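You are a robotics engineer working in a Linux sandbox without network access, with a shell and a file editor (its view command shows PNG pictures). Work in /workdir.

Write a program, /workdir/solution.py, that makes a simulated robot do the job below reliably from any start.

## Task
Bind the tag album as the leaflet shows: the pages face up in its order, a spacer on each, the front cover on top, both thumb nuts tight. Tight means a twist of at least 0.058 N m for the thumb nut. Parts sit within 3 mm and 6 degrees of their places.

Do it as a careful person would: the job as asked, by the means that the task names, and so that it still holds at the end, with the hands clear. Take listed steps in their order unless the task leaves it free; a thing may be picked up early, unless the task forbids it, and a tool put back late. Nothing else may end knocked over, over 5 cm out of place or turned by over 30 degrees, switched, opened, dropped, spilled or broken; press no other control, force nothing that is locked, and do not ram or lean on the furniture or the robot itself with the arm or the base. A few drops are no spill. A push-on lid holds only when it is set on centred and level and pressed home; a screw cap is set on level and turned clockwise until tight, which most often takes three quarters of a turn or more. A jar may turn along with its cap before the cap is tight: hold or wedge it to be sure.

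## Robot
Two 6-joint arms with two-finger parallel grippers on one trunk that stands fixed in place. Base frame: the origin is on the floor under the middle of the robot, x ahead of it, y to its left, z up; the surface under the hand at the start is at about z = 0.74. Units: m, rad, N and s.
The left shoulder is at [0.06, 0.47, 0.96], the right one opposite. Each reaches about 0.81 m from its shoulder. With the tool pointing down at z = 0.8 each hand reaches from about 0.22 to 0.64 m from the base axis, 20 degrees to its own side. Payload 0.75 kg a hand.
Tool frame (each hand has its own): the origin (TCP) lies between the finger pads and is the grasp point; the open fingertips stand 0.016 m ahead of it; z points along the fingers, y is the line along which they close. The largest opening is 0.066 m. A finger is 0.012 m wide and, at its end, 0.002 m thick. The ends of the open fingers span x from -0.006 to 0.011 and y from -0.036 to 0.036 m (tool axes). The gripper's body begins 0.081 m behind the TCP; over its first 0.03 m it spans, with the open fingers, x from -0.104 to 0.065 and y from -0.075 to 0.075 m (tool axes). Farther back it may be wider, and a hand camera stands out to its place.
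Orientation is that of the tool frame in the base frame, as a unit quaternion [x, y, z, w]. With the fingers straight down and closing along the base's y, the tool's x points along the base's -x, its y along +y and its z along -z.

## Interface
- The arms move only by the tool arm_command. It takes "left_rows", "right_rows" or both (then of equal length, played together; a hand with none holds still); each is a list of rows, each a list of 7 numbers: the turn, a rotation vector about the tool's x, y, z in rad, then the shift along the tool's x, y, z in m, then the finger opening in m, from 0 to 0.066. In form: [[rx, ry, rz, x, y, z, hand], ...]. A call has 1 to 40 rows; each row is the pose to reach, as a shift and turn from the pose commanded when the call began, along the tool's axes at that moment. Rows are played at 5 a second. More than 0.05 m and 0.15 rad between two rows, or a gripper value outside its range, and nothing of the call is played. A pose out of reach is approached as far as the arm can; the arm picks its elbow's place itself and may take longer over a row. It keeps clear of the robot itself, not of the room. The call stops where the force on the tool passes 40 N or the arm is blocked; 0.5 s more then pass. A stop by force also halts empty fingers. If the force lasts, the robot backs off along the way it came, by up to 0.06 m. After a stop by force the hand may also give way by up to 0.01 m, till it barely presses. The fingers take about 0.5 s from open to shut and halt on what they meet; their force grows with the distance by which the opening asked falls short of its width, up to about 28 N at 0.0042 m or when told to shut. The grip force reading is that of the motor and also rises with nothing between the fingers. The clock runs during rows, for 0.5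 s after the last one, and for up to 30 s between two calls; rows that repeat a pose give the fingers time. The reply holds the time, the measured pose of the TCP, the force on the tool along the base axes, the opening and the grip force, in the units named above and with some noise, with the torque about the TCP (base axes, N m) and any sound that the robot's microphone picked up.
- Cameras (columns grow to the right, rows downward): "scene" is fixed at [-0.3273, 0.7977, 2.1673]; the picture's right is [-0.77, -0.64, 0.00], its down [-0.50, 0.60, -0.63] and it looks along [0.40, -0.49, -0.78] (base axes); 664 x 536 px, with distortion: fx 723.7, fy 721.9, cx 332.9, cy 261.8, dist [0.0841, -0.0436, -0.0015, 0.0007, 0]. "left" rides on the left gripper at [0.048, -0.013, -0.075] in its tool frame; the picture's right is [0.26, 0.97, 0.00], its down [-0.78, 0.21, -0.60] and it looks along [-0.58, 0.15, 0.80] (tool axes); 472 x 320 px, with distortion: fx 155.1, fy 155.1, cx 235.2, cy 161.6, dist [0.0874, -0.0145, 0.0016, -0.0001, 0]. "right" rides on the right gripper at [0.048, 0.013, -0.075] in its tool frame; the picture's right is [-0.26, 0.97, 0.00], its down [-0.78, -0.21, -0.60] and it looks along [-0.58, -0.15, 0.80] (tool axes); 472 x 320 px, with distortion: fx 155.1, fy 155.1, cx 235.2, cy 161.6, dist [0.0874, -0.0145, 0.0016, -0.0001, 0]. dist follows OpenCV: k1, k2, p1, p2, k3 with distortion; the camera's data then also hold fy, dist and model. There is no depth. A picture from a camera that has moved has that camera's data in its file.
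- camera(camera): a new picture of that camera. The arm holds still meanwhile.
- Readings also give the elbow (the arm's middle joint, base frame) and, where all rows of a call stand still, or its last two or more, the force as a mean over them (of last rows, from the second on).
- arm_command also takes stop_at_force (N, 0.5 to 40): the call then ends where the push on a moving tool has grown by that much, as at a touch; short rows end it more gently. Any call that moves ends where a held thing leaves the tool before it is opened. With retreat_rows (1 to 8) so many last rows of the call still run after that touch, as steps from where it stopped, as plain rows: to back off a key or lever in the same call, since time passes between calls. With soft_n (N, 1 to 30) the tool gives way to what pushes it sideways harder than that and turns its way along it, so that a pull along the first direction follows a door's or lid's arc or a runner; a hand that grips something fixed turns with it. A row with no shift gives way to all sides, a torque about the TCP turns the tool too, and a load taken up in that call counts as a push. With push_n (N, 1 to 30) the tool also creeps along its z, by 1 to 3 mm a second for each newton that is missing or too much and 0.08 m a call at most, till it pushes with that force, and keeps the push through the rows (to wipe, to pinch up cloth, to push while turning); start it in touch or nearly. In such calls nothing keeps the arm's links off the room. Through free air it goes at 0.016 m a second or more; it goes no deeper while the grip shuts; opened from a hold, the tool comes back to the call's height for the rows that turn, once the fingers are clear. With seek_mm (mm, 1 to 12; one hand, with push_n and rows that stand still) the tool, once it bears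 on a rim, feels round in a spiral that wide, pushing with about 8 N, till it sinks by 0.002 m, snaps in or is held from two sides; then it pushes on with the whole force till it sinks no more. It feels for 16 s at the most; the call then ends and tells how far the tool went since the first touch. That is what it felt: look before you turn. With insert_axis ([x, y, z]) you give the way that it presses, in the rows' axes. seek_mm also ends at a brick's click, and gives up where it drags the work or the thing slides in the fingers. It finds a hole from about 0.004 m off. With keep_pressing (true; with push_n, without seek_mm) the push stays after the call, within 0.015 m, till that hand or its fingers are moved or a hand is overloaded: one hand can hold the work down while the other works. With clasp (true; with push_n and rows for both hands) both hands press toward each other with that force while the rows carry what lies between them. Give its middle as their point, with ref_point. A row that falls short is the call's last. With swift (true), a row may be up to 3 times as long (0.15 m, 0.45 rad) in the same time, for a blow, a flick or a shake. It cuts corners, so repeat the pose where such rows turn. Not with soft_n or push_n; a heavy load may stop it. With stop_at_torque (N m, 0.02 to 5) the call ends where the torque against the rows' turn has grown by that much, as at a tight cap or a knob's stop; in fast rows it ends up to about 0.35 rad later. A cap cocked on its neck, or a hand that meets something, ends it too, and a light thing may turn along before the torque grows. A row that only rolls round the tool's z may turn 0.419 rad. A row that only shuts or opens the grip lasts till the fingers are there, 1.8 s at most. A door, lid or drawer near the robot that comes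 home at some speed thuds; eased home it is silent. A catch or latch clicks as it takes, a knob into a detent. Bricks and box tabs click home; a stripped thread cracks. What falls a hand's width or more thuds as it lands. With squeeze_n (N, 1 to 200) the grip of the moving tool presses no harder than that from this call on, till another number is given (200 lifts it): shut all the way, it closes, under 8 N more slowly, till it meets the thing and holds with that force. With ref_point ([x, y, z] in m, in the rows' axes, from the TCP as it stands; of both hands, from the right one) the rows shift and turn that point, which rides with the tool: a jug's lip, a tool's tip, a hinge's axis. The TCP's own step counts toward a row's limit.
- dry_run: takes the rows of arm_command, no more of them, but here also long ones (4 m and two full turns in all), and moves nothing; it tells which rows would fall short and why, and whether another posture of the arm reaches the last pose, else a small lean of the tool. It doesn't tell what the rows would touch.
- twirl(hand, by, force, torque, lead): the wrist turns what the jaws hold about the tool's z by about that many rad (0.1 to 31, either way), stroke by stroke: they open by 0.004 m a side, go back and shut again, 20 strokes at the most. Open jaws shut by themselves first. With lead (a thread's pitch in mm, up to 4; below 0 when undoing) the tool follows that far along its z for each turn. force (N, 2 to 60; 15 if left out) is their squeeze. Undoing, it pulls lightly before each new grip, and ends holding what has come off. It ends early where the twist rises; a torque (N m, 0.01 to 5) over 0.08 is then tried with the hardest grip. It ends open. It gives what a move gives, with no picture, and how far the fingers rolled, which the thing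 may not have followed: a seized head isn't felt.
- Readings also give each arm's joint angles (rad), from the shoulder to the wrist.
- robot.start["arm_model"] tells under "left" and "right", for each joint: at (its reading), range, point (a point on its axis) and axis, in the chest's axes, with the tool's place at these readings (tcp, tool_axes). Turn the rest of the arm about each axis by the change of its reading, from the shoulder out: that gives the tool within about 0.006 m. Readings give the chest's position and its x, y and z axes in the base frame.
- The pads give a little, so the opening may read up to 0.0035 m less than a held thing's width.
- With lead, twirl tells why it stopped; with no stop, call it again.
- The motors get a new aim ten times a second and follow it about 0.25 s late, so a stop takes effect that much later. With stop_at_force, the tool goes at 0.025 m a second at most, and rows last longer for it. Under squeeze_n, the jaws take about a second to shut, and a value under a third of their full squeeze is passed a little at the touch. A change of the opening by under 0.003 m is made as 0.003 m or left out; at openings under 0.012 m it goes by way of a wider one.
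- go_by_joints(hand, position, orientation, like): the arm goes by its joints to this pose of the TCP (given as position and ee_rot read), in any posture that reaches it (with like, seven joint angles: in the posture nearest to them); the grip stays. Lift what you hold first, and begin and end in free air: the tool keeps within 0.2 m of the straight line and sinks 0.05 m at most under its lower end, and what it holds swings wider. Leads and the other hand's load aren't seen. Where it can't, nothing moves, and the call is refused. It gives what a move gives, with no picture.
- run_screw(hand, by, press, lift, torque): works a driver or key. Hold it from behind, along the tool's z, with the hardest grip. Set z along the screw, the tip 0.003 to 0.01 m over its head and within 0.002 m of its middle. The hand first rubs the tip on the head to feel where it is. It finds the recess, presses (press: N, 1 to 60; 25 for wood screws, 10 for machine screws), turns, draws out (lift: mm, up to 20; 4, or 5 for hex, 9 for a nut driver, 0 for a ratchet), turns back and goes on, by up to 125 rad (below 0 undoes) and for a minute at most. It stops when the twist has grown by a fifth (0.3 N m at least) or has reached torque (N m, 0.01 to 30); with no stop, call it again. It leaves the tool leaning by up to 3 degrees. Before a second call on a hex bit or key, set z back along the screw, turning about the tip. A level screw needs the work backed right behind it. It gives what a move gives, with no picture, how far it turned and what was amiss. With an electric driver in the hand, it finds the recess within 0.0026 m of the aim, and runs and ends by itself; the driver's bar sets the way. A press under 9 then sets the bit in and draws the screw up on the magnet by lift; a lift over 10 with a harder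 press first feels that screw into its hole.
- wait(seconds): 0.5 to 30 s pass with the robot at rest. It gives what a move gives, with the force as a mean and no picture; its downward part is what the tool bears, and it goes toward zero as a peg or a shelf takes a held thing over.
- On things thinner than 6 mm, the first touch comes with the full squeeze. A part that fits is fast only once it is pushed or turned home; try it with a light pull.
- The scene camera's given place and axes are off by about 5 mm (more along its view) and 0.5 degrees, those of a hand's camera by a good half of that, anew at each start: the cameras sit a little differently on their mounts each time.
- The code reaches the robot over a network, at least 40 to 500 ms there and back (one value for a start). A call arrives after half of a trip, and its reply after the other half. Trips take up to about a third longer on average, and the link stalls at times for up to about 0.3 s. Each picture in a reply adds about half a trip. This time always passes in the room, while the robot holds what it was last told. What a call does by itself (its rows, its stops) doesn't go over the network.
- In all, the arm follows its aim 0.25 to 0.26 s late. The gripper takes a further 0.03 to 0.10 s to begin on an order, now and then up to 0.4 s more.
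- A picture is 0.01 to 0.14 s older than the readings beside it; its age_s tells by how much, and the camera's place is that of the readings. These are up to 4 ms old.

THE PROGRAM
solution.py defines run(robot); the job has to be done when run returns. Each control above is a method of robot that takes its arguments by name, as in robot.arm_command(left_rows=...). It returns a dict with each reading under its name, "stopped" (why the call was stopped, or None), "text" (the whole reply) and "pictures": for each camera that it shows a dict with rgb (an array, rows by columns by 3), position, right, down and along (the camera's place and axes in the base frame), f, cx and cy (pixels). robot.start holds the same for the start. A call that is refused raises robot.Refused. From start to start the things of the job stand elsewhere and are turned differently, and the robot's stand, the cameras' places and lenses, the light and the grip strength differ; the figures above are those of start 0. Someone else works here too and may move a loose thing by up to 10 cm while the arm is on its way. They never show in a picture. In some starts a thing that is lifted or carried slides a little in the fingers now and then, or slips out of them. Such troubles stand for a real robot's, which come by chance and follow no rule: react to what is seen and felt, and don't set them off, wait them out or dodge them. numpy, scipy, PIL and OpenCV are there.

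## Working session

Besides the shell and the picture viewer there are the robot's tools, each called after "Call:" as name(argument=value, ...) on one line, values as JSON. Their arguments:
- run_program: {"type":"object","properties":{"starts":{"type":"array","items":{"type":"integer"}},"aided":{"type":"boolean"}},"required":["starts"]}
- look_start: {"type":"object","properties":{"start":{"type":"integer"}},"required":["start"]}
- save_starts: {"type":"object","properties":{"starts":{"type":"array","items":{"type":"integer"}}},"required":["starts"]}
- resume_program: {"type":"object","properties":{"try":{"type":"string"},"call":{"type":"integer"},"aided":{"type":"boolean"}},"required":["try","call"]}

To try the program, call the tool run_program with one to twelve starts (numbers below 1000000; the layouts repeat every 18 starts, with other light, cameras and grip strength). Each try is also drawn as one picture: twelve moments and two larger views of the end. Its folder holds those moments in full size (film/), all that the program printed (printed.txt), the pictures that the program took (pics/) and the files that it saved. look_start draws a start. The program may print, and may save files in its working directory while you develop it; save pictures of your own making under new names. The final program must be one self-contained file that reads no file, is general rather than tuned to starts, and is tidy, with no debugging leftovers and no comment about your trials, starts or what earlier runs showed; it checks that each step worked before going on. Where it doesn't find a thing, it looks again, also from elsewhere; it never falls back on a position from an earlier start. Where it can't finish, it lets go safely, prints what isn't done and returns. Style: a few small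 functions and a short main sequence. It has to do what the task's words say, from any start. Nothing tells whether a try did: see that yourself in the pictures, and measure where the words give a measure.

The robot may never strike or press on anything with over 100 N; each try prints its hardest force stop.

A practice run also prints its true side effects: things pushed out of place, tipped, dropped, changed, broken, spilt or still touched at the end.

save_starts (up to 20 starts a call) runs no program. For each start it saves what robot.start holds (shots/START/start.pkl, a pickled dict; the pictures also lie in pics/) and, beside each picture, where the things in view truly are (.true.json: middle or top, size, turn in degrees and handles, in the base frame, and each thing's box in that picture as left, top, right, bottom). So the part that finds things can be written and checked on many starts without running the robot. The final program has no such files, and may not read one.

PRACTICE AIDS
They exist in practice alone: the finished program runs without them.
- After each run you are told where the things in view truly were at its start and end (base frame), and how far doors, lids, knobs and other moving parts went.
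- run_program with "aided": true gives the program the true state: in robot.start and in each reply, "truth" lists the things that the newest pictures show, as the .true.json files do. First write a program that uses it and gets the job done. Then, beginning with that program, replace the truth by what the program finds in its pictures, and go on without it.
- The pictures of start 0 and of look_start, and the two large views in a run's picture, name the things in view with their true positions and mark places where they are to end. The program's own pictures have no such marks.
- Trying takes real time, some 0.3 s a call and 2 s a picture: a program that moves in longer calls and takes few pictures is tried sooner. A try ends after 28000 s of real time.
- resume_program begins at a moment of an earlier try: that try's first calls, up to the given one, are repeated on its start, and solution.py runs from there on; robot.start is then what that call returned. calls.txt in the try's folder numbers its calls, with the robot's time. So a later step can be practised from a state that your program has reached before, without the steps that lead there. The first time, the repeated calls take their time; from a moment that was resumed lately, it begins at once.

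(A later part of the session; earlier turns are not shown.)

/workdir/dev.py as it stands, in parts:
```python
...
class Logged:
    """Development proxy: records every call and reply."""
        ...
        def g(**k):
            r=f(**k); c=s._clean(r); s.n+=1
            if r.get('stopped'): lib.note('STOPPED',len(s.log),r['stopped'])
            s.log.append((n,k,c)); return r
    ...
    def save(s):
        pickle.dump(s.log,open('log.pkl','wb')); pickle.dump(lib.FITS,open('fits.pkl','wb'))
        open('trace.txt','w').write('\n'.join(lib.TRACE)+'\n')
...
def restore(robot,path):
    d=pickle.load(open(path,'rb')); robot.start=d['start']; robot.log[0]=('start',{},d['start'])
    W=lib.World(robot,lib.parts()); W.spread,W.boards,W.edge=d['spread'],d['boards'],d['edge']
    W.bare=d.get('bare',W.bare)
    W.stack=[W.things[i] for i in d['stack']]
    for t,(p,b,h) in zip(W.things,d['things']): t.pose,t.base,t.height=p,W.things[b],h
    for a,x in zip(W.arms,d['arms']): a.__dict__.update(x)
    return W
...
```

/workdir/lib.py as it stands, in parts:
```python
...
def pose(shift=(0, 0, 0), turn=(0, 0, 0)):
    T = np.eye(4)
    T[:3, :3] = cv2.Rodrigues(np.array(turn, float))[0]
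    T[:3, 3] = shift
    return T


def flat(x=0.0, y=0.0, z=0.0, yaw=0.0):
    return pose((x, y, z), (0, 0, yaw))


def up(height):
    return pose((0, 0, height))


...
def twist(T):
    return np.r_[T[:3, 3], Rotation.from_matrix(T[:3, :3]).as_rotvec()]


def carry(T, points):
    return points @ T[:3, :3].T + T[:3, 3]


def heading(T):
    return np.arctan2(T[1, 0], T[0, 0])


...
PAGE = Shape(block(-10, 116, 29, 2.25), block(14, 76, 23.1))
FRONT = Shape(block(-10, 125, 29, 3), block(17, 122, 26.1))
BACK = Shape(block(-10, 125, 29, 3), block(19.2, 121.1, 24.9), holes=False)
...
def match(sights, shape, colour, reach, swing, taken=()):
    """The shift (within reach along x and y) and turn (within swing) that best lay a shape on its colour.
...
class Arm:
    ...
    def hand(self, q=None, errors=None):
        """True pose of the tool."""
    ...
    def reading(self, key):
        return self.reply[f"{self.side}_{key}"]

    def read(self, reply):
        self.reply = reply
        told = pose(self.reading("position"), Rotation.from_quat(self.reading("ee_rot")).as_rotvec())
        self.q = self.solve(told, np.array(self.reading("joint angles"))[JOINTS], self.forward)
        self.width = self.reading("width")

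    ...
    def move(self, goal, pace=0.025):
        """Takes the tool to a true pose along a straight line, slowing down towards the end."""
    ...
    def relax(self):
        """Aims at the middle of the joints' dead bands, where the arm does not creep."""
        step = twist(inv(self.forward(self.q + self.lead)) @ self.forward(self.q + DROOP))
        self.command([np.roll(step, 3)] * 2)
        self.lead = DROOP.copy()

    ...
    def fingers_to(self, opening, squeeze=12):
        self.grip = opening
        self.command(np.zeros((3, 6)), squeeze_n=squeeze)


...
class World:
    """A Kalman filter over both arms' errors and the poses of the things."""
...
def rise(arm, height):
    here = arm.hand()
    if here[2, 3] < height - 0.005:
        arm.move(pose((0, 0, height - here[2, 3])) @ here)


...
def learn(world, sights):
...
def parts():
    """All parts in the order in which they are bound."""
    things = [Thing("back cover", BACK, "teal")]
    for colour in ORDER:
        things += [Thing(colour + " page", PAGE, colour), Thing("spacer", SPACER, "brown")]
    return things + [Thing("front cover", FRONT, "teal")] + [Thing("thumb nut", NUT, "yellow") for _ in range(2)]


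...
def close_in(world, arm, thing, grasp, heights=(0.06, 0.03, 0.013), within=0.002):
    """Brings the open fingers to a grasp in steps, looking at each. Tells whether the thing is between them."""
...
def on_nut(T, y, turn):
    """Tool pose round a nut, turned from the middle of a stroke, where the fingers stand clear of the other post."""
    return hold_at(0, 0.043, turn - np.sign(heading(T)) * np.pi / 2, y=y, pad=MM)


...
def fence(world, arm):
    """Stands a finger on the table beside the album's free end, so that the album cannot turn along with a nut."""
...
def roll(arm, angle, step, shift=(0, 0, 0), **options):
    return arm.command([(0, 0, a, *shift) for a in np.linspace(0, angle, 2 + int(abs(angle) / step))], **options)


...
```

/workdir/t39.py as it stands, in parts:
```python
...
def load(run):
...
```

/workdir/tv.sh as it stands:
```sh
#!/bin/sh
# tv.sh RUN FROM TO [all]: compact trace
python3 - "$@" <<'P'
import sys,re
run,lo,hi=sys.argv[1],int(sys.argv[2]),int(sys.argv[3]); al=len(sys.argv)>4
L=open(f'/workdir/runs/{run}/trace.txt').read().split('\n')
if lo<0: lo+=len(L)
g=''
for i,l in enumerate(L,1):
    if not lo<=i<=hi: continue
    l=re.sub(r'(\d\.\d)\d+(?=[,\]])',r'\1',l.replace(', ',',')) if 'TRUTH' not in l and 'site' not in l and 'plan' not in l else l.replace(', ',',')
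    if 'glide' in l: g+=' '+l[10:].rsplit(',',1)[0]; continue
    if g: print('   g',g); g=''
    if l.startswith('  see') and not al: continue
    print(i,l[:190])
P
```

```bash
cd /workdir; ./tv.sh 035_start16 1 60 all | grep -E "see|site|plan|take" | cut -c1-120 | head -30; cat > t45.py <<'P'
import pickle,sys,numpy as np,re
from lib import *
np.set_printoptions(linewidth=200,suppress=True)
run=sys.argv[1]
L=pickle.load(open(f'runs/{run}/log.pkl','rb'))
d=pickle.load(open(f'runs/{run}/snap_survey.pkl','rb'))
T={}
for n,k,r in L[:33]:
    for t in r.get('truth') or []: T[(t['name'],tuple(t['centre']))]=t
for th,(p,b,h) in zip(parts(),d['things']):
    c=carry(p,np.array([0.0575 if th.shape in(PAGE,BACK,FRONT) else 0,0,0]))
    t=min(T.values(),key=lambda t:norm(np.array(t['centre'][:2])-c[:2]) if 'board' not in t['name'] else 9)
    print(th.name,t['centre'][:2],np.round((c[:2]-t['centre'][:2])*1e3,1),round(np.degrees(heading(p))-t['yaw'],1),'sd',np.round(np.sqrt(np.diag(d['spread'])[th.slot if th.slot is not None else 0]),4) if 0 else '')
for a in d['arms']:
    print(a['side'],np.round(a['errors']*1e3,0)); print('  sd',np.round(np.sqrt(np.diag(d['spread']))[a['slot']]*1e3,1))
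P
python3 t45.py 035_start16
```

```text
2 site [0.35,-0.02,0.74,0.0,0.0,1.5]
3 plan back cover left 0.01 [-0.2,-0.05,-2.61] False
4   see top [0.7,0.8] 0.92 [13.0,-1.0,2.9,-1.7,3.6,7.2]
5   see posts [0.7,0.8] 0.61 [0.1,0.0,-0.1,-3.4,5.3,-2.4]
6   see top [0.7,0.9] 0.87 [-0.0,-0.2,0.5,0.0,1.6,0.5]
7   see posts [0.7,0.9] 0.55 [0.0,0.0,-0.0,-1.9,1.2,-0.8]
8   see top [0.7,0.9] 0.77 [-0.2,-0.5,0.3,-0.6,-1.0,3.0]
9   see posts [0.7,0.9] 0.68 [-0.0,0.0,-0.1,-2.4,1.3,-1.2]
10   see top [0.6,0.9] 0.77 [-0.7,0.4,-0.5,0.8,-0.9,3.8]
11   see posts [0.6,0.9] 0.78 [0.0,0.0,0.0,0.0,1.5,-0.9]
18   see top [0.6,0.7] 0.76 [0.1,-0.8,-0.6,-0.0,-2.1,3.9]
19   see posts [0.6,0.7] 0.89 [-0.0,0.0,-0.1,-2.8,0.4,-1.5]
20 take back cover left [1.3,-1.7,0.6,5.2,3.7,1.4]
31   see top [0.7,0.9] 0.85 [2.3,1.0,1.9,-0.9,-1.2,-7.7]
32   see posts [0.7,0.9] 0.69 [0.1,0.0,0.1,-0.3,3.3,-1.1]
35 plan pink page left 0.06 [0.0,0.0,0.0] False
36   see pink page [1.0,0.7] 0.97 [1.6,-0.9,-0.8,-1.0,1.4,-8.9]
37   see pink page [1.0,0.7] 0.96 [0.4,-0.1,0.0,-1.4,0.3,-0.0]
38   see pink page [1.0,0.7] 0.95 [0.3,-0.2,0.2,-0.8,0.7,0.8]
43   see pink page [1.0,0.7] 0.94 [0.1,-0.1,-0.0,-0.3,0.6,-0.5]
44 take pink page left [0.2,0.0,-0.2,-4.0,1.5,3.2]
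48   see top [0.2,0.7] 0.94 [-3.2,-1.7,1.6,0.2,1.9,2.9]
49   see posts [0.2,0.7] 0.16 [0.0,0.1,0.3,-4.6,7.2,-1.7]
back cover [0.504, 0.061] [-3.  -1.3] 0.8 sd 
pink page [0.573, 0.338] [-0.5 13.6] 1.9 sd 
spacer [0.381, 0.197] [1.8 8.4] 182.0 sd 
yellow page [0.388, -0.274] [-0.1 -6.3] -0.3 sd 
spacer [0.481, 0.202] [ 1.5 12. ] 181.8 sd 
green page [0.374, 0.326] [-1.8  8.4] 2.0 sd 
spacer [0.581, 0.208] [ 0.9 15.1] 181.7 sd 
blue page [0.488, -0.279] [ 0.5 -7. ] -0.4 sd 
spacer [0.395, -0.144] [ 0.4 -5.5] 179.8 sd 
purple page [0.474, 0.332] [-1.8 11. ] 1.9 sd 
spacer [0.495, -0.149] [ 0.9 -6.2] 179.9 sd 
front cover [0.588, -0.284] [ 1.2 -7.3] -1.0 sd 
thumb nut [0.559, -0.147] [ 1.9 -5.8] 120.2 sd 
thumb nut [0.602, -0.167] [ 2.3 -6.3] 33.9 sd 
left [  3.   6.  -3. -70.  25.  32. -30. -14.   0.   1.  -0.  -1.   1.   2.   2.  -2.   1.   1.   1.  -2.   6.]
  sd [ 3.7  5.4  8.6  3.2  5.2  6.3 19.8 39.  50.   0.8  0.9  0.9  3.8  3.7  2.7  0.2  0.3  0.2  2.3  2.6  1.4]
right [ 12.  -1.   8. -64.   6. -19.  -6.   6.   1.  -0.  -0.  -1.   0.   1.  -1.   0.  -0.  -0.  -4.   0.   2.]
  sd [ 4.3  5.6  9.   3.4  5.7  6.4 20.  38.8 49.9  0.8  1.   1.   4.6  3.5  2.6  0.2  0.3  0.3  2.3  2.8  1.5]
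```

```bash
cd /workdir; cat t39.py; cat > t46.py <<'P'
import pickle,sys,numpy as np
import lib
from lib import *
np.set_printoptions(linewidth=200,suppress=True)
run=sys.argv[1]
L=pickle.load(open(f'runs/{run}/log.pkl','rb'))
class R: start=L[0][2]
W=World(R,parts()); sights=[]
for i in range(1,40):
    if L[i][0]=='camera' and len(sights)<14:
        side=L[i][1]['camera']; arm=W.arms[side=='right']
        sights.append((arm,L[i-1][2],L[i][2]['pictures'][side]))
see=World.see
def s2(self,arm,view,thing,*a,**k):
    r=see(self,arm,view,thing,*a,**k)
    if thing.shape is BACK and self.score[0]>0.55:
        l=self.last
        print(arm.side,r,np.round(self.score,2),l and l[0] and (round(l[0][3],2),np.round(twist(inv(l[1])@l[0][0])*1e3,1)),'q0',[(round(a.errors[0]*1e3,1),round(np.sqrt(self.spread[a.slot[0],a.slot[0]])*1e3,1)) for a in self.arms])
    return r
World.see=s2
learn(W,sights)
P
python3 t46.py 035_start16
```

```text
"""survey regression: t39.py run…"""
import pickle,sys,time,numpy as np
from lib import *
import lib
NM={PAGE:'album page',FRONT:'front cover',BACK:'back cover',SPACER:'spine spacer',NUT:'thumb nut'}
def load(run):
    L=pickle.load(open(f'runs/{run}/log.pkl','rb'))
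    class R: start=L[0][2]
    W=World(R,parts()); S=[]; TT={}
    n=2*len(LOOKOUTS) if int(run[:3])>34 else 12
    for i,(nm,k,r) in enumerate(L):
        for t in r.get('truth') or []: TT.setdefault((t['name'],tuple(np.round(t['centre'][:2],2))),t)
        if nm=='camera':
            S.append((W.arms[k['camera']=='right'],L[i-1][2],r['pictures'][k['camera']]))
            if len(S)==n: break
    return W,S,list(TT.values())
def err(th,TT):
    if th.pose is None: return 999
    c=carry(th.pose,np.array([0.0575*(th.shape.label is not None),0,0]))
    return min([norm(c[:2]-t['centre'][:2])*1e3 for t in TT if t['name']==NM[th.shape]]+[998])
if __name__=='__main__':
  for run in sys.argv[1:]:
    W,S,TT=load(run); sc={}; orig=W.search
    def s(views,th,*a,**k):
        r=orig(views,th,*a,**k); sc[th]=W.score; return r
    W.search=s; t0=time.time(); learn(W,S)
    print(run,' '.join('%s%.2f/%.0f'%(t.name[:2],sc[t],err(t,TT)) for t in W.things),[(a.errors[15:]*1e3).round().astype(int).tolist() for a in W.arms],round(time.time()-t0))
left True [1.   0.72] (np.float64(0.57), array([-3.2,  0.6, -1.2,  1.1, -2.6, 82.3])) q0 [(np.float64(-9.9), np.float64(12.5)), (np.float64(15.4), np.float64(20.0))]
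left True [0.8  0.41] (np.float64(0.64), array([ 18.6,  -1.1,  -3.4,  10.7, -27.5,  10.9])) q0 [(np.float64(-10.7), np.float64(11.0)), (np.float64(15.4), np.float64(20.0))]
```

```bash
cd /workdir; grep -l twirl runs/*/calls.txt | head; grep -h twirl runs/*/calls.txt | head -5 | cut -c1-300; cat solution.py; cat runs/036_start13/trace.txt | cut -c1-230 | head -40; python3 - <<'P'
import pickle,collections,re,glob
C=collections.Counter()
for f in glob.glob('/workdir/runs/03[56]_*/log.pkl'):
    for n,k,r in pickle.load(open(f,'rb')):
        t=r.get('text','')
        for m in re.findall(r'(?i)sound[^\n]*',t): C[m[:80]]+=1
print(C.most_common(10))
P
```

```text
runs/024_start6/calls.txt
558 1142.0 s twirl
560 1193.5 s twirl
562 1196.2 s twirl
import sys
sys.path.insert(0,'/workdir')
from dev import *
from lib import *
def run(robot):
    now=robot.start; robot=Logged(robot); W=restore(robot,'/workdir/runs/035_start13/snap_10.pkl')
    for a in W.arms: a.read(now)
    arm=W.arms[1]; arm.grip=0.027; q0=arm.q[5]; start=arm.hand()
    def tru(tag):
        T=robot.camera(camera='right')['truth']; g=lambda n:[t for t in T if n in t['name'] and abs(t['centre'][1])<0.13][0]
        print(tag,'q %.2f'%(arm.q[5]-q0),'Tz',arm.reading('ft_torque')[2],'w',arm.width,'g',arm.reading('grasp_force'),'nut',g('nut')['centre'],g('nut')['yaw'],'alb',g('back')['yaw'],'rel',g('nut')['yaw']-g('back')['yaw'])
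    tru('start')
    arm.fingers_to(0,20); s=roll(arm,STROKE,0.14,stop_at_torque=0.07); tru('0.07 '+str(s)[:18])
    for t in (0.07,0.1,0.13,0.16,0.2,0.25,0.3):
        arm.fingers_to(0.027); back=twist(inv(arm.hand())@start); roll(arm,back[5]+0.5,0.4,0.4*back[:3])
        arm.fingers_to(0,200); s=roll(arm,0.45,0.09,stop_at_torque=t); tru('%.2f '%t+str(s)[:18])
    robot.save()
STOPPED 3 stopped in row 4 (right hand): the torque grew by the amount asked; the commanded pose is now the measured one
STOPPED 33 stopped in row 7 (right hand): the held thing left the tool; the commanded pose is now the measured one
[]
```

```bash
cd /workdir; cat runs/036_start13/printed.txt | cut -c1-200; python3 - <<'P'
import pickle
L=pickle.load(open('/workdir/runs/024_start6/log.pkl','rb'))
for i,(n,k,r) in enumerate(L):
    if n=='twirl': print(i,k,r['text'][:700],'\n')
L=pickle.load(open('/workdir/runs/036_start13/log.pkl','rb'))
print(L[3][2]['text'], L[3][2].keys())
P
sed -n 555,566p runs/024_start6/calls.txt; grep -n -A12 twirl runs/024_start6/solution.py | head -50
```

```text
start q 0.00 Tz 0.01 w 0.0269 g 0.0 nut [0.311, -0.016, 0.79] 98.0 alb 83.0 rel 15.0
0.07 stopped in row 4 ( q 0.26 Tz -0.03 w 0.0164 g 17.2 nut [0.313, -0.02, 0.79] 96.0 alb 85.0 rel 11.0
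0.07 None q 0.94 Tz 0.02 w 0.0168 g 27.1 nut [0.313, -0.019, 0.79] 72.0 alb 84.0 rel -12.0
0.10 None q 0.94 Tz 0.01 w 0.0161 g 27.3 nut [0.311, -0.018, 0.79] 58.0 alb 84.0 rel -26.0
0.13 None q 0.93 Tz 0.14 w 0.0164 g 27.5 nut [0.309, -0.018, 0.79] 56.0 alb 82.0 rel -26.0
0.16 None q 0.94 Tz 0.16 w 0.0164 g 27.4 nut [0.307, -0.018, 0.79] 54.0 alb 81.0 rel -27.0
0.20 None q 0.94 Tz 0.11 w 0.0157 g 26.7 nut [0.305, -0.018, 0.79] 53.0 alb 80.0 rel -27.0
0.25 stopped in row 7 ( q 0.92 Tz -0.01 w 0.0 g 21.3 nut [0.25, -0.005, 0.79] 27.0 alb 54.0 rel -27.0
0.30 None q 0.94 Tz 0.04 w 0.0 g 21.6 nut [0.25, -0.005, 0.79] 27.0 alb 54.0 rel -27.0
1 {'hand': 'left', 'by': 3, 'force': 15, 'torque': 0.07, 'lead': 0.8} clock: 1142.0
left_position: [0.3859, 0.0155, 0.8145]
left_ee_rot: [0.991, 0.133, -0.011, -0.018]
left_wrist_force: [-3.7, 4.5, 0.2]
left_mean force: [-2.83, 3.75, -0.44]
left_ft_torque: [-0.14, -0.08, 0.01]
left_width: 0.0476
left_grasp_force: 0.0
left_joint angles: [0.948, 0.937, 0.0, 0.887, 0.002, 1.36, -1.929]
left_elbow: [0.222, 0.245, 1.0889]
right_position: [0.3486, -0.3505, 0.9366]
right_ee_rot: [-0.011, 1.0, -0.006, -0.011]
right_wrist_force: [0.6, 0.6, -0.1]
right_mean force: [0.58, 0.23, -0.21]
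right_ft_torque: [0.0, 0.03, 0.01]
right_width: 0.0368
right_grasp_force: 0.1
right_joint angles: [0.394, -0.047, 0.0, 2.053, -0.003, 1.162, 0.374]
right_elbow: [0.1019, -0.453, 1.262]
ches 

3 {'hand': 'left', 'by': 6.3, 'force': 15, 'torque': 0.07, 'lead': 0.8} clock: 1193.5
left_position: [0.387, 0.0136, 0.7932]
left_ee_rot: [0.893, 0.449, 0.003, -0.02]
left_wrist_force: [0.7, -0.1, -0.8]
left_mean force: [-0.08, -0.25, -0.32]
left_ft_torque: [-0.06, -0.01, 0.04]
left_width: 0.0
left_grasp_force: 6.6
left_joint angles: [0.953, 0.976, 0.0, 0.885, -0.012, 1.319, -1.253]
left_elbow: [0.2231, 0.2401, 1.0792]
right_position: [0.3486, -0.3506, 0.9372]
right_ee_rot: [-0.011, 1.0, -0.006, -0.01]
right_wrist_force: [1.0, -0.5, 0.1]
right_mean force: [0.23, 0.06, -0.1]
right_ft_torque: [0.04, 0.02, 0.04]
right_width: 0.0368
right_grasp_force: 0.0
right_joint angles: [0.394, -0.049, 0.0, 2.053, -0.003, 1.162, 0.374]
right_elbow: [0.1012, -0.4531, 1.2631]
che 

5 {'hand': 'left', 'by': 12, 'force': 15, 'torque': 0.07, 'lead': 0.8} clock: 1196.2
left_position: [0.387, 0.0136, 0.7932]
left_ee_rot: [0.893, 0.449, 0.003, -0.02]
left_wrist_force: [0.0, -0.5, 0.0]
left_mean force: [0.1, -0.12, -0.15]
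left_ft_torque: [0.0, 0.0, 0.03]
left_width: 0.0
left_grasp_force: 6.8
left_joint angles: [0.953, 0.976, 0.0, 0.885, -0.012, 1.319, -1.253]
left_elbow: [0.2231, 0.2401, 1.0792]
right_position: [0.3486, -0.3506, 0.9372]
right_ee_rot: [-0.011, 1.0, -0.006, -0.01]
right_wrist_force: [0.0, -0.4, 0.2]
right_mean force: [0.28, 0.08, -0.22]
right_ft_torque: [0.02, 0.0, 0.0]
right_width: 0.0368
right_grasp_force: 0.0
right_joint angles: [0.394, -0.049, 0.0, 2.053, -0.003, 1.162, 0.374]
right_elbow: [0.1012, -0.4531, 1.2631]
chest posit 

clock: 1449.8
left_position: [0.3129, 0.1138, 0.7585]
left_ee_rot: [-0.479, 0.853, -0.108, -0.174]
left_wrist_force: [1.2, 0.4, -0.3]
left_ft_torque: [0.03, 0.0, 0.02]
left_width: 0.0661
left_grasp_force: 0.1
left_joint angles: [0.775, 0.6, 0.0, 1.855, 0.663, 0.681, 1.276]
left_elbow: [0.216, 0.3172, 1.1739]
right_position: [0.3123, -0.0099, 0.8023]
right_ee_rot: [-0.234, 0.972, -0.014, 0.028]
right_wrist_force: [-0.1, 0.2, 0.4]
right_ft_torque: [-0.12, -0.04, -0.03]
right_width: 0.0164
right_grasp_force: 17.2
right_joint angles: [1.091, 0.773, 0.0, 1.251, -0.066, 1.103, 0.649]
right_elbow: [0.1761, -0.246, 1.1329]
right joints allow a turn about the tool's z of: [2.269, -3.665]
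chest position: [0.0, 0.0001, 0.9599]
chest axes: [[1.0, 0.0, 0.0], [0.0, 1.0, 0.0], [0.0, 0.0, 1.0]]
stopped in row 4 (right hand): the torque grew by the amount asked; the commanded pose is now the measured one dict_keys(['stopped', 'text', 'clock', 'left_position', 'left_ee_rot', 'left_wrist_force', 'left_ft_torque', 'left_width', 'left_grasp_force', 'left_joint angles', 'left_elbow', 'right_position', 'right_ee_rot', 'right_wrist_force', 'right_ft_torque', 'right_width', 'right_grasp_force', 'right_joint angles', 'right_elbow', "right joints allow a turn about the tool's z of", 'chest position', 'chest axes', 'stopped in row 4 (right hand)', 'truth', 'pictures'])
555 1108.5 s arm_command
556 1110.0 s arm_command
557 1110.2 s camera
558 1142.0 s twirl
559 1142.3 s camera
560 1193.5 s twirl
561 1193.8 s camera
562 1196.2 s twirl
563 1196.6 s camera
14:            r=robot.twirl(hand='left',by=by,force=15,torque=0.07,lead=0.8); arm.read(r)
15-            print(r['text'][:900] if k==0 else [l for l in r['text'].split('\n') if not l.startswith(('left_','right_','chest'))], arm.q.round(2), arm.hand()[:3,3].round(4),arm.width)
16-            W.view(arm); nuts(robot)
17-    except Exception: print(traceback.format_exc()[-600:])
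18-    finally: robot.save()
```

```bash
cd /workdir; cat > solution.py <<'P'
import sys
sys.path.insert(0,'/workdir')
from dev import *
from lib import *
def run(robot):
    now=robot.start; robot=Logged(robot); W=restore(robot,'/workdir/runs/035_start13/snap_10.pkl')
    for a in W.arms: a.read(now)
    arm=W.arms[1]; arm.grip=0.027; q0=arm.q[5]; start=arm.hand()
    def tru(tag,show=True):
        T=robot.camera(camera='right')['truth']; g=lambda n:[t for t in T if n in t['name'] and abs(t['centre'][1])<0.13][0]
        if show: print(tag,'q %.2f'%(arm.q[5]-q0),'Tz',arm.reading('ft_torque')[2],'w',arm.width,'nut',g('nut')['centre'],'alb',g('back')['yaw'],'rel',g('nut')['yaw']-g('back')['yaw'])
        return np.array(g('nut')['centre'])
    c0=tru('start')
    def go(a,c):
        arm.fingers_to(0.027); back=twist(inv(arm.hand())@pose((c-c0)*(1,1,0))@start); roll(arm,back[5]+a,0.4,back[:3]); arm.fingers_to(0,200)
    go(1.1,c0); roll(arm,-0.8,0.1); c=tru('undone')
    for t in (0.02,0.03,0.04,0.05,0.06,0.07,0.08,0.09,0.10,0.11):
        for k in range(3 if t<0.07 else 1):
            go(0.5,c); s=roll(arm,0.5,0.04,stop_at_torque=t); c=tru('%.2f '%t+str(s)[11:17])
            if s: break
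    robot.save()
P
```

```text
(no output)
```

Call:
resume_program(try="035_start13", call=731, aided=true)

```text
start 13: the program ran to its end; ended at 1608 s after 86 calls; force stops 0; side effects: album nut1 is still touched; picture: runs/037_start13/film.png
truly, at the start (base frame, m): back cover middle [0.488, -0.025, 0.767], turned 173.0 degrees; album page middle [0.526, 0.291, 0.76], turned -91.0 degrees; spine spacer middle [0.323, 0.166, 0.758], turned -91.0 degrees; album page middle [0.325, -0.33, 0.76], turned -90.0 degrees; spine spacer middle [0.423, 0.163, 0.758], turned -91.0 degrees; album page middle [0.326, 0.296, 0.76], turned -91.0 degrees; spine spacer middle [0.523, 0.161, 0.758], turned -91.0 degrees; album page middle [0.425, -0.33, 0.76], turned -90.0 degrees; spine spacer middle [0.325, -0.2, 0.758], turned -90.0 degrees; album page middle [0.426, 0.293, 0.76], turned -91.0 degrees; spine spacer middle [0.425, -0.2, 0.758], turned -90.0 degrees; front cover middle [0.525, -0.33, 0.757], turned -90.0 degrees; thumb nut middle [0.516, -0.191, 0.755], turned 89.0 degrees; thumb nut middle [0.552, -0.205, 0.755], turned 90.0 degrees; cover board middle [0.425, -0.295, 0.748], turned -90.0 degrees; page board middle [0.425, 0.258, 0.748], turned -91.0 degrees
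truly, at the end (base frame, m): back cover middle [0.24, -0.032, 0.767], turned 64.0 degrees; album page middle [0.239, -0.033, 0.747], turned 64.0 degrees; album page middle [0.24, -0.032, 0.754], turned 64.0 degrees; album page middle [0.239, -0.032, 0.761], turned 64.0 degrees; album page middle [0.239, -0.032, 0.769], turned 65.0 degrees; spine spacer middle [0.214, -0.083, 0.778], turned -115.0 degrees; album page middle [0.239, -0.032, 0.776], turned 65.0 degrees; front cover middle [0.239, -0.032, 0.782], turned 64.0 degrees; thumb nut middle [0.516, -0.191, 0.755], turned 89.0 degrees; thumb nut middle [0.231, -0.09, 0.79], turned -35.0 degrees; page board middle [0.425, 0.258, 0.748], turned -91.0 degrees; cover board middle [0.425, -0.295, 0.748], turned -90.0 degrees; leaflet middle [0.751, 0.07, 0.873], turned -98.0 degrees
start q 0.00 Tz 0.01 w 0.0269 nut [0.311, -0.016, 0.79] alb 83.0 rel 15.0
undone q 0.31 Tz -0.11 w 0.0164 nut [0.311, -0.021, 0.79] alb 124.0 rel 15.0
0.02  q 0.99 Tz 0.05 w 0.0164 nut [0.313, -0.024, 0.79] alb 121.0 rel -15.0
0.02 row 4  q 0.51 Tz -0.05 w 0.0168 nut [0.314, -0.028, 0.79] alb 122.0 rel -11.0
0.03  q 0.97 Tz 0.07 w 0.0168 nut [0.314, -0.03, 0.79] alb 119.0 rel -33.0
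0.03 row 4  q 0.50 Tz 0.04 w 0.0164 nut [0.311, -0.036, 0.79] alb 114.0 rel -25.0
0.04  q 0.98 Tz 0.08 w 0.0161 nut [0.308, -0.038, 0.79] alb 111.0 rel -56.0
0.04  q 0.98 Tz 0.04 w 0.0161 nut [0.304, -0.04, 0.79] alb 106.0 rel -55.0
0.04 row 4  q 0.50 Tz -0.09 w 0.0171 nut [0.302, -0.045, 0.79] alb 102.0 rel -48.0
0.05 row 13 q 0.89 Tz -0.05 w 0.0171 nut [0.299, -0.047, 0.79] alb 98.0 rel -69.0
0.06  q 0.98 Tz 0.07 w 0.0161 nut [0.296, -0.049, 0.79] alb 97.0 rel -91.0
0.06  q 0.99 Tz 0.05 w 0.0 nut [0.279, -0.058, 0.79] alb 91.0 rel -76.0
0.06  q 1.01 Tz 0.04 w 0.0 nut [0.255, -0.07, 0.79] alb 78.0 rel -69.0
0.07  q 1.04 Tz 0.03 w 0.0 nut [0.238, -0.075, 0.79] alb 70.0 rel -68.0
0.08 row 4  q 0.67 Tz -0.05 w 0.0168 nut [0.237, -0.079, 0.79] alb 65.0 rel -68.0
0.09  q 1.07 Tz 0.04 w 0.0164 nut [0.237, -0.083, 0.79] alb 65.0 rel -98.0
0.10 row 14 q 1.01 Tz -0.06 w 0.0164 nut [0.234, -0.087, 0.791] alb 65.0 rel -98.0
0.11  q 1.06 Tz 0.16 w 0.0164 nut [0.231, -0.09, 0.79] alb 64.0 rel -99.0
```

```bash
cd /workdir; python3 - <<'P'
import pickle,collections,re,glob,numpy as np
C=collections.Counter()
for f in glob.glob('/workdir/runs/03[567]_*/log.pkl'):
    for n,k,r in pickle.load(open(f,'rb')):
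        for l in r.get('text','').split('\n'):
            if not re.match(r'(left|right|chest|clock|stopped)',l): C[re.sub(r'[\d.]+','#',l)[:90]]+=1
print(C.most_common(14))
L=pickle.load(open('runs/037_start13/log.pkl','rb'))
for i,(n,k,r) in enumerate(L):
    if n=='camera' and i>1:
        p=L[i-1][2]; T=r['truth']; g=lambda n:[t for t in T if n in t['name'] and abs(t['centre'][1])<0.13][0]
        print(i,np.round(np.array(p['right_position'])*1e3),'F',p['right_wrist_force'],'Tz',p['right_ft_torque'][2],'q',p['right_joint angles'][6],'nut',g('nut')['yaw'],g('nut')['tilt'],'alb',g('back')['yaw'],g('back')['tilt'],g('back')['centre'][2],'front',g('front')['yaw'],g('front')['tilt'],g('front')['centre'][2])
print(g('nut'))
P
```

```text
[('taken', 2572)]
6 [313. -10. 802.] F [3.3, 3.9, 1.5] Tz -0.11 q 0.696 nut 139.0 0 alb 124.0 0 0.767 front 124.0 0 0.782
11 [312. -15. 798.] F [0.0, 1.1, 0.7] Tz 0.05 q 1.375 nut 106.0 0 alb 121.0 0 0.767 front 121.0 1 0.781
16 [313. -18. 798.] F [0.9, 0.7, -0.1] Tz -0.05 q 0.901 nut 111.0 0 alb 122.0 0 0.767 front 122.0 0 0.782
21 [314. -22. 798.] F [0.7, 0.6, -0.2] Tz 0.07 q 1.363 nut 86.0 1 alb 119.0 1 0.767 front 119.0 1 0.782
26 [314. -25. 798.] F [0.2, 0.0, 0.4] Tz 0.04 q 0.885 nut 89.0 1 alb 114.0 1 0.767 front 114.0 1 0.782
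31 [312. -31. 798.] F [-2.1, -3.5, 0.8] Tz 0.08 q 1.363 nut 55.0 1 alb 111.0 1 0.767 front 111.0 1 0.782
36 [309. -32. 798.] F [1.6, 1.3, -0.4] Tz 0.04 q 1.368 nut 51.0 1 alb 106.0 1 0.767 front 106.0 1 0.782
41 [306. -35. 798.] F [1.1, 1.0, 0.3] Tz -0.09 q 0.887 nut 54.0 0 alb 102.0 0 0.767 front 102.0 0 0.782
46 [304. -39. 798.] F [1.0, 1.0, 0.4] Tz -0.05 q 1.281 nut 29.0 1 alb 98.0 1 0.767 front 98.0 1 0.782
51 [302. -41. 798.] F [1.6, 2.0, -0.8] Tz 0.07 q 1.365 nut 6.0 0 alb 97.0 0 0.767 front 97.0 1 0.781
56 [298. -44. 798.] F [0.0, 0.9, -2.3] Tz 0.05 q 1.377 nut 15.0 0 alb 91.0 0 0.767 front 90.0 0 0.781
61 [281. -53. 799.] F [2.2, 3.2, -3.1] Tz 0.04 q 1.4 nut 9.0 0 alb 78.0 0 0.767 front 77.0 0 0.781
66 [258. -64. 801.] F [3.0, 5.7, -2.9] Tz 0.03 q 1.433 nut 2.0 0 alb 70.0 0 0.767 front 70.0 0 0.781
71 [240. -68. 801.] F [0.3, 0.9, -0.5] Tz -0.05 q 1.058 nut -3.0 0 alb 65.0 0 0.767 front 65.0 0 0.782
76 [239. -73. 798.] F [1.5, 3.6, -0.2] Tz 0.04 q 1.459 nut -33.0 0 alb 65.0 0 0.767 front 65.0 1 0.781
81 [239. -78. 800.] F [1.1, 1.6, 2.1] Tz -0.06 q 1.4 nut -33.0 1 alb 65.0 1 0.768 front 64.0 1 0.782
86 [236. -81. 799.] F [0.8, 1.8, 0.3] Tz 0.16 q 1.452 nut -35.0 0 alb 64.0 0 0.767 front 64.0 0 0.782
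{'name': 'thumb nut', 'centre': [0.231, -0.09, 0.79], 'size': [0.018, 0.018, 0.014], 'yaw': -35.0, 'tilt': 0, 'foot_top_z': [0.783, 0.797]}
```

View /workdir/runs/037_start13/film.png

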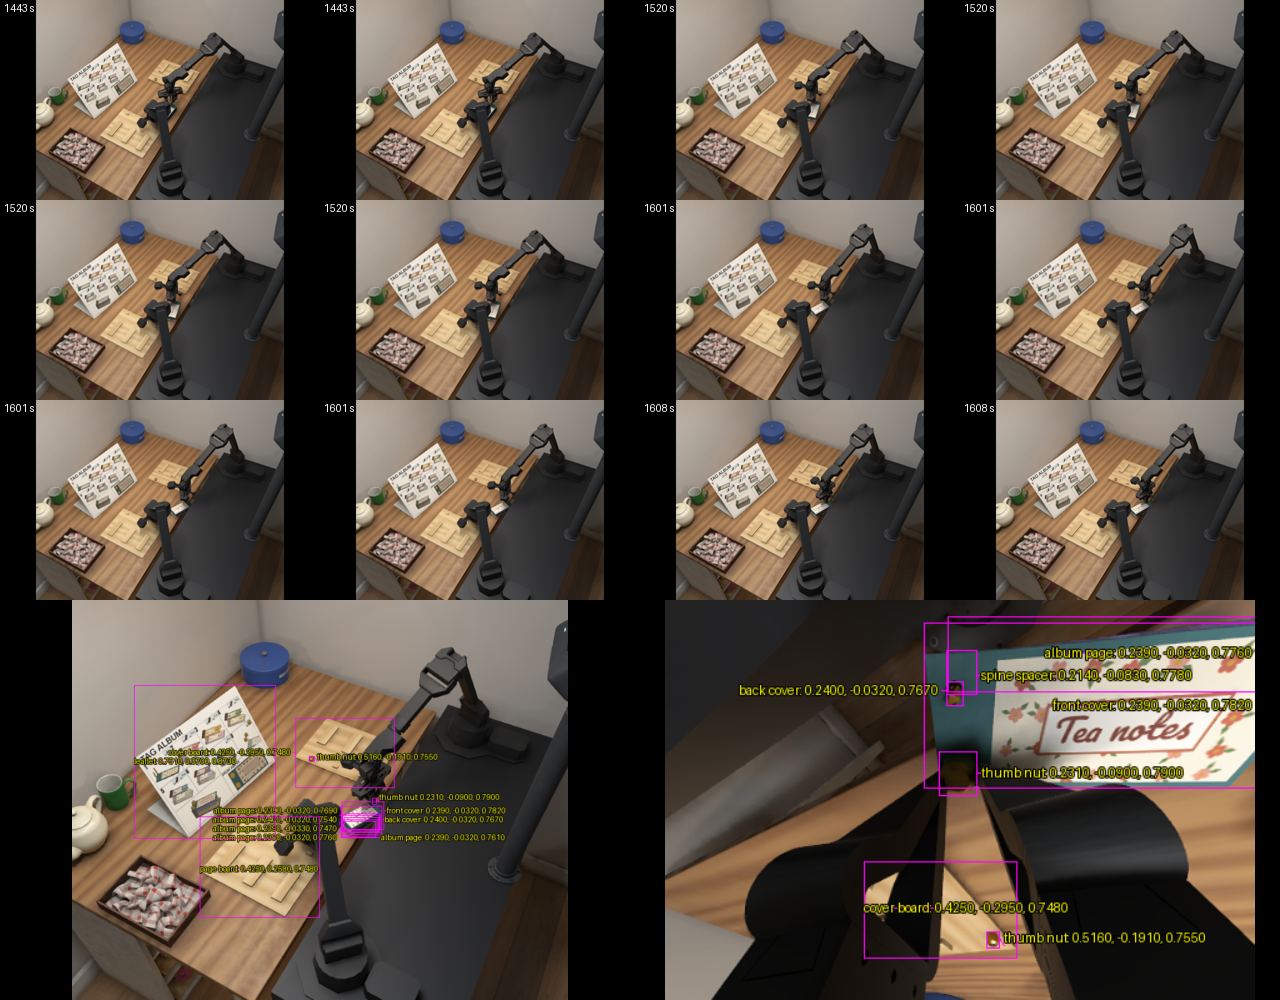

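```bash
cd /workdir; cat > solution.py <<'P'
import sys
sys.path.insert(0,'/workdir')
from dev import *
from lib import *
def run(robot):
    now=robot.start; robot=Logged(robot); W=restore(robot,'/workdir/runs/035_start13/snap_10.pkl')
    for a in W.arms: a.read(now)
    helper,arm=W.arms; arm.grip=0.027; album=W.album
    def tru(tag,show=True):
        T=robot.camera(camera='right')['truth']; g=lambda n:[t for t in T if n in t['name'] and abs(t['centre'][1])<0.13][0]
        if show: print(tag,'z %.1f'%(arm.hand()[2,3]*1e3),'Tz',arm.reading('ft_torque')[2],'w',arm.width,'nut',g('nut')['centre'],'alb',g('back')['yaw'],'fr',g('front')['tilt'],g('front')['foot_top_z'],'rel',g('nut')['yaw']-g('back')['yaw'])
        return g('back')
    b=tru('start'); y=0.017; W.bare.remove(y)
    album.pose=flat(*b['centre'][:2],0.743,np.radians(b['yaw']))@pose((-0.0575,0,0))
    def go(dz=0,look_=True):
        arm.fingers_to(0.027)
        if look_:
            ok=close_in(W,arm,album,up(dz)@on_nut(album.pose,y,0.2),(0.016,))
            if not ok: print('close_in failed')
            arm.relax()
        else: roll(arm,-0.45,0.4)
        arm.fingers_to(0,200)
    def rolls(tag,n,dz=0):
        for k in range(n):
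            go(dz); s=roll(arm,0.45,0.09,stop_at_torque=0.08); tru(tag+str(s)[11:17])
    try:
        rolls('A',5)
        arm.fingers_to(0.027); rise(arm,0.86)
        helper.move(pose(carry(flat(yaw=heading(album.pose)), np.array([0.02, -0.008, 0.02]))) @ helper.hand()); tru('fence off')
        print(fence(W,helper)); arm.move(up(0.05)@album.pose@on_nut(album.pose,y,0.2))
        rolls('B',3)
        go(-0.005); arm.fingers_to(0.027); tru('pressed')
        rolls('C',3)
        rolls('D',4,-0.0045)
        rolls('E',2)
    except Exception: print(traceback.format_exc()[-400:])
    robot.save()
P
```

```text
(no output)
```

Call:
resume_program(try="035_start13", call=731, aided=true)

```text
start 13: the program ran to its end; ended at 1920 s after 287 calls; force stops 0; side effects: none; picture: runs/038_start13/film.png
truly, at the start (base frame, m): back cover middle [0.488, -0.025, 0.767], turned 173.0 degrees; album page middle [0.526, 0.291, 0.76], turned -91.0 degrees; spine spacer middle [0.323, 0.166, 0.758], turned -91.0 degrees; album page middle [0.325, -0.33, 0.76], turned -90.0 degrees; spine spacer middle [0.423, 0.163, 0.758], turned -91.0 degrees; album page middle [0.326, 0.296, 0.76], turned -91.0 degrees; spine spacer middle [0.523, 0.161, 0.758], turned -91.0 degrees; album page middle [0.425, -0.33, 0.76], turned -90.0 degrees; spine spacer middle [0.325, -0.2, 0.758], turned -90.0 degrees; album page middle [0.426, 0.293, 0.76], turned -91.0 degrees; spine spacer middle [0.425, -0.2, 0.758], turned -90.0 degrees; front cover middle [0.525, -0.33, 0.757], turned -90.0 degrees; thumb nut middle [0.516, -0.191, 0.755], turned 89.0 degrees; thumb nut middle [0.552, -0.205, 0.755], turned 90.0 degrees; cover board middle [0.425, -0.295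, 0.748], turned -90.0 degrees; page board middle [0.425, 0.258, 0.748], turned -91.0 degrees
truly, at the end (base frame, m): back cover middle [0.304, 0.009, 0.767], turned 44.0 degrees; album page middle [0.304, 0.008, 0.746], turned 44.0 degrees; spine spacer middle [0.263, -0.032, 0.748], turned -136.0 degrees; album page middle [0.304, 0.009, 0.754], turned 44.0 degrees; spine spacer middle [0.263, -0.031, 0.77], turned -136.0 degrees; album page middle [0.304, 0.009, 0.761], turned 44.0 degrees; album page middle [0.303, 0.009, 0.769], turned 44.0 degrees; spine spacer middle [0.262, -0.031, 0.778], turned -134.0 degrees; album page middle [0.303, 0.01, 0.776], turned 45.0 degrees; spine spacer middle [0.263, -0.03, 0.755], turned 44.0 degrees; front cover middle [0.303, 0.009, 0.782], turned 45.0 degrees; thumb nut middle [0.516, -0.191, 0.755], turned 89.0 degrees; thumb nut middle [0.275, -0.043, 0.79], turned 62.0 degrees; page board middle [0.425, 0.258, 0.748], turned -91.0 degrees; cover board middle [0.425, -0.295, 0.748], turned -90.0 degrees; leaflet middle [0.751, 0.07, 0.873], turned -98.0 degrees
start z 802.0 Tz 0.01 w 0.0269 nut [0.311, -0.016, 0.79] alb 83.0 fr 0 [0.78, 0.783] rel 15.0
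A z 799.5 Tz 0.05 w 0.0035 nut [0.296, -0.017, 0.79] alb 78.0 fr 0 [0.78, 0.783] rel 16.0
A z 800.6 Tz 0.03 w 0.0035 nut [0.296, -0.019, 0.79] alb 76.0 fr 0 [0.78, 0.783] rel 16.0
A z 802.9 Tz 0.03 w 0.0035 nut [0.295, -0.016, 0.79] alb 75.0 fr 0 [0.78, 0.783] rel 17.0
A z 802.0 Tz 0.08 w 0.0035 nut [0.294, -0.019, 0.79] alb 75.0 fr 0 [0.78, 0.783] rel 16.0
A z 802.5 Tz 0.07 w 0.0035 nut [0.293, -0.018, 0.79] alb 74.0 fr 0 [0.78, 0.784] rel 16.0
fence off z 860.9 Tz -0.02 w 0.0273 nut [0.293, -0.018, 0.79] alb 74.0 fr 0 [0.78, 0.783] rel 16.0
True
B z 801.5 Tz 0.07 w 0.0035 nut [0.292, -0.019, 0.79] alb 73.0 fr 0 [0.78, 0.783] rel 16.0
B z 802.3 Tz 0.03 w 0.0035 nut [0.29, -0.02, 0.79] alb 71.0 fr 0 [0.78, 0.783] rel 16.0
B z 799.8 Tz 0.01 w 0.0035 nut [0.29, -0.021, 0.79] alb 70.0 fr 0 [0.78, 0.783] rel 17.0
pressed z 796.9 Tz 0.04 w 0.0273 nut [0.291, -0.019, 0.79] alb 71.0 fr 0 [0.78, 0.783] rel 17.0
C z 799.2 Tz 0.1 w 0.0035 nut [0.29, -0.021, 0.79] alb 72.0 fr 0 [0.78, 0.783] rel 17.0
C z 802.3 Tz 0.05 w 0.0035 nut [0.289, -0.021, 0.79] alb 70.0 fr 0 [0.78, 0.783] rel 17.0
C z 800.9 Tz 0.0 w 0.0035 nut [0.288, -0.022, 0.79] alb 70.0 fr 0 [0.78, 0.783] rel 17.0
D z 799.1 Tz 0.07 w 0.0035 nut [0.288, -0.021, 0.791] alb 69.0 fr 1 [0.78, 0.784] rel 17.0
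D z 797.4 Tz 0.1 w 0.0035 nut [0.288, -0.022, 0.79] alb 70.0 fr 0 [0.78, 0.783] rel 17.0
D z 797.0 Tz 0.1 w 0.0032 nut [0.282, -0.033, 0.79] alb 66.0 fr 0 [0.78, 0.783] rel 18.0
D z 798.1 Tz 0.06 w 0.0032 nut [0.275, -0.043, 0.79] alb 44.0 fr 0 [0.78, 0.784] rel 18.0
close_in failed
E z 818.9 Tz 0.04 w 0.0 nut [0.275, -0.043, 0.79] alb 44.0 fr 0 [0.78, 0.783] rel 18.0
close_in failed
E z 816.7 Tz 0.0 w 0.0 nut [0.275, -0.043, 0.79] alb 44.0 fr 0 [0.78, 0.783] rel 18.0
```

```bash
cd /workdir; sed -i 's/y=0.017; W.bare/y=-0.017; W.bare/' solution.py; sed -i "s/,'fr',g('front')\['tilt'\],g('front')\['foot_top_z'\]//" solution.py; grep -n "y=-0.017" solution.py
```

```text
13:    b=tru('start'); y=-0.017; W.bare.remove(y)
```

Call:
resume_program(try="035_start13", call=731, aided=true)

```text
start 13: the program ran to its end; ended at 1881 s after 274 calls; force stops 0; side effects: album nut1 is still touched; album board l is still touched; picture: runs/039_start13/film.png
truly, at the start (base frame, m): back cover middle [0.488, -0.025, 0.767], turned 173.0 degrees; album page middle [0.526, 0.291, 0.76], turned -91.0 degrees; spine spacer middle [0.323, 0.166, 0.758], turned -91.0 degrees; album page middle [0.325, -0.33, 0.76], turned -90.0 degrees; spine spacer middle [0.423, 0.163, 0.758], turned -91.0 degrees; album page middle [0.326, 0.296, 0.76], turned -91.0 degrees; spine spacer middle [0.523, 0.161, 0.758], turned -91.0 degrees; album page middle [0.425, -0.33, 0.76], turned -90.0 degrees; spine spacer middle [0.325, -0.2, 0.758], turned -90.0 degrees; album page middle [0.426, 0.293, 0.76], turned -91.0 degrees; spine spacer middle [0.425, -0.2, 0.758], turned -90.0 degrees; front cover middle [0.525, -0.33, 0.757], turned -90.0 degrees;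 thumb nut middle [0.516, -0.191, 0.755], turned 89.0 degrees; thumb nut middle [0.552, -0.205, 0.755], turned 90.0 degrees; cover board middle [0.425, -0.295, 0.748], turned -90.0 degrees; page board middle [0.425, 0.258, 0.748], turned -91.0 degrees
truly, at the end (base frame, m): back cover middle [0.29, 0.047, 0.767], turned 68.0 degrees; album page middle [0.289, 0.046, 0.747], turned 68.0 degrees; album page middle [0.29, 0.047, 0.754], turned 68.0 degrees; album page middle [0.289, 0.048, 0.761], turned 68.0 degrees; album page middle [0.288, 0.047, 0.769], turned 68.0 degrees; spine spacer middle [0.268, -0.005, 0.778], turned -111.0 degrees; album page middle [0.288, 0.048, 0.776], turned 69.0 degrees; front cover middle [0.288, 0.048, 0.782], turned 69.0 degrees; thumb nut middle [0.516, -0.191, 0.755], turned 89.0 degrees; thumb nut middle [0.284, -0.012, 0.79], turned 53.0 degrees; page board middle [0.425, 0.258, 0.748], turned -91.0 degrees; cover board middle [0.425, -0.295, 0.748], turned -90.0 degrees; leaflet middle [0.751, 0.07, 0.873], turned -98.0 degrees
start z 802.0 Tz 0.01 w 0.0269 nut [0.311, -0.016, 0.79] alb 83.0 rel 15.0
Arow 7  z 797.9 Tz -0.06 w 0.0157 nut [0.308, -0.018, 0.79] alb 84.0 rel 12.0
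A z 800.9 Tz 0.07 w 0.0164 nut [0.304, -0.017, 0.79] alb 80.0 rel 11.0
A z 800.6 Tz 0.08 w 0.0161 nut [0.3, -0.017, 0.79] alb 78.0 rel 9.0
A z 800.5 Tz 0.09 w 0.0164 nut [0.297, -0.014, 0.79] alb 76.0 rel 5.0
Arow 4  z 800.8 Tz -0.05 w 0.0171 nut [0.297, -0.012, 0.79] alb 78.0 rel 3.0
fence off z 856.3 Tz 0.01 w 0.0269 nut [0.297, -0.012, 0.79] alb 78.0 rel 4.0
True
Brow 5  z 802.8 Tz -0.01 w 0.0168 nut [0.296, -0.012, 0.791] alb 73.0 rel -2.0
close_in failed
B z 814.8 Tz 0.05 w 0.0 nut [0.296, -0.012, 0.79] alb 73.0 rel -2.0
close_in failed
B z 818.7 Tz -0.01 w 0.0 nut [0.296, -0.012, 0.79] alb 73.0 rel -2.0
close_in failed
pressed z 810.9 Tz -0.04 w 0.0269 nut [0.296, -0.017, 0.79] alb 73.0 rel -2.0
Crow 4  z 801.3 Tz -0.06 w 0.0164 nut [0.295, -0.015, 0.79] alb 76.0 rel -6.0
Crow 4  z 801.8 Tz 0.0 w 0.0164 nut [0.294, -0.014, 0.79] alb 73.0 rel -8.0
Crow 4  z 800.0 Tz -0.05 w 0.0161 nut [0.292, -0.015, 0.79] alb 74.0 rel -12.0
Drow 4  z 797.0 Tz -0.04 w 0.0157 nut [0.291, -0.015, 0.79] alb 70.0 rel -11.0
Drow 4  z 796.9 Tz -0.05 w 0.0157 nut [0.29, -0.015, 0.79] alb 70.0 rel -12.0
Drow 4  z 796.6 Tz -0.05 w 0.0157 nut [0.288, -0.014, 0.79] alb 69.0 rel -10.0
Drow 4  z 796.9 Tz -0.06 w 0.0157 nut [0.287, -0.013, 0.79] alb 70.0 rel -12.0
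Erow 4  z 801.7 Tz -0.04 w 0.0161 nut [0.286, -0.014, 0.79] alb 69.0 rel -14.0
Erow 4  z 801.3 Tz -0.01 w 0.0161 nut [0.284, -0.012, 0.79] alb 68.0 rel -15.0
```

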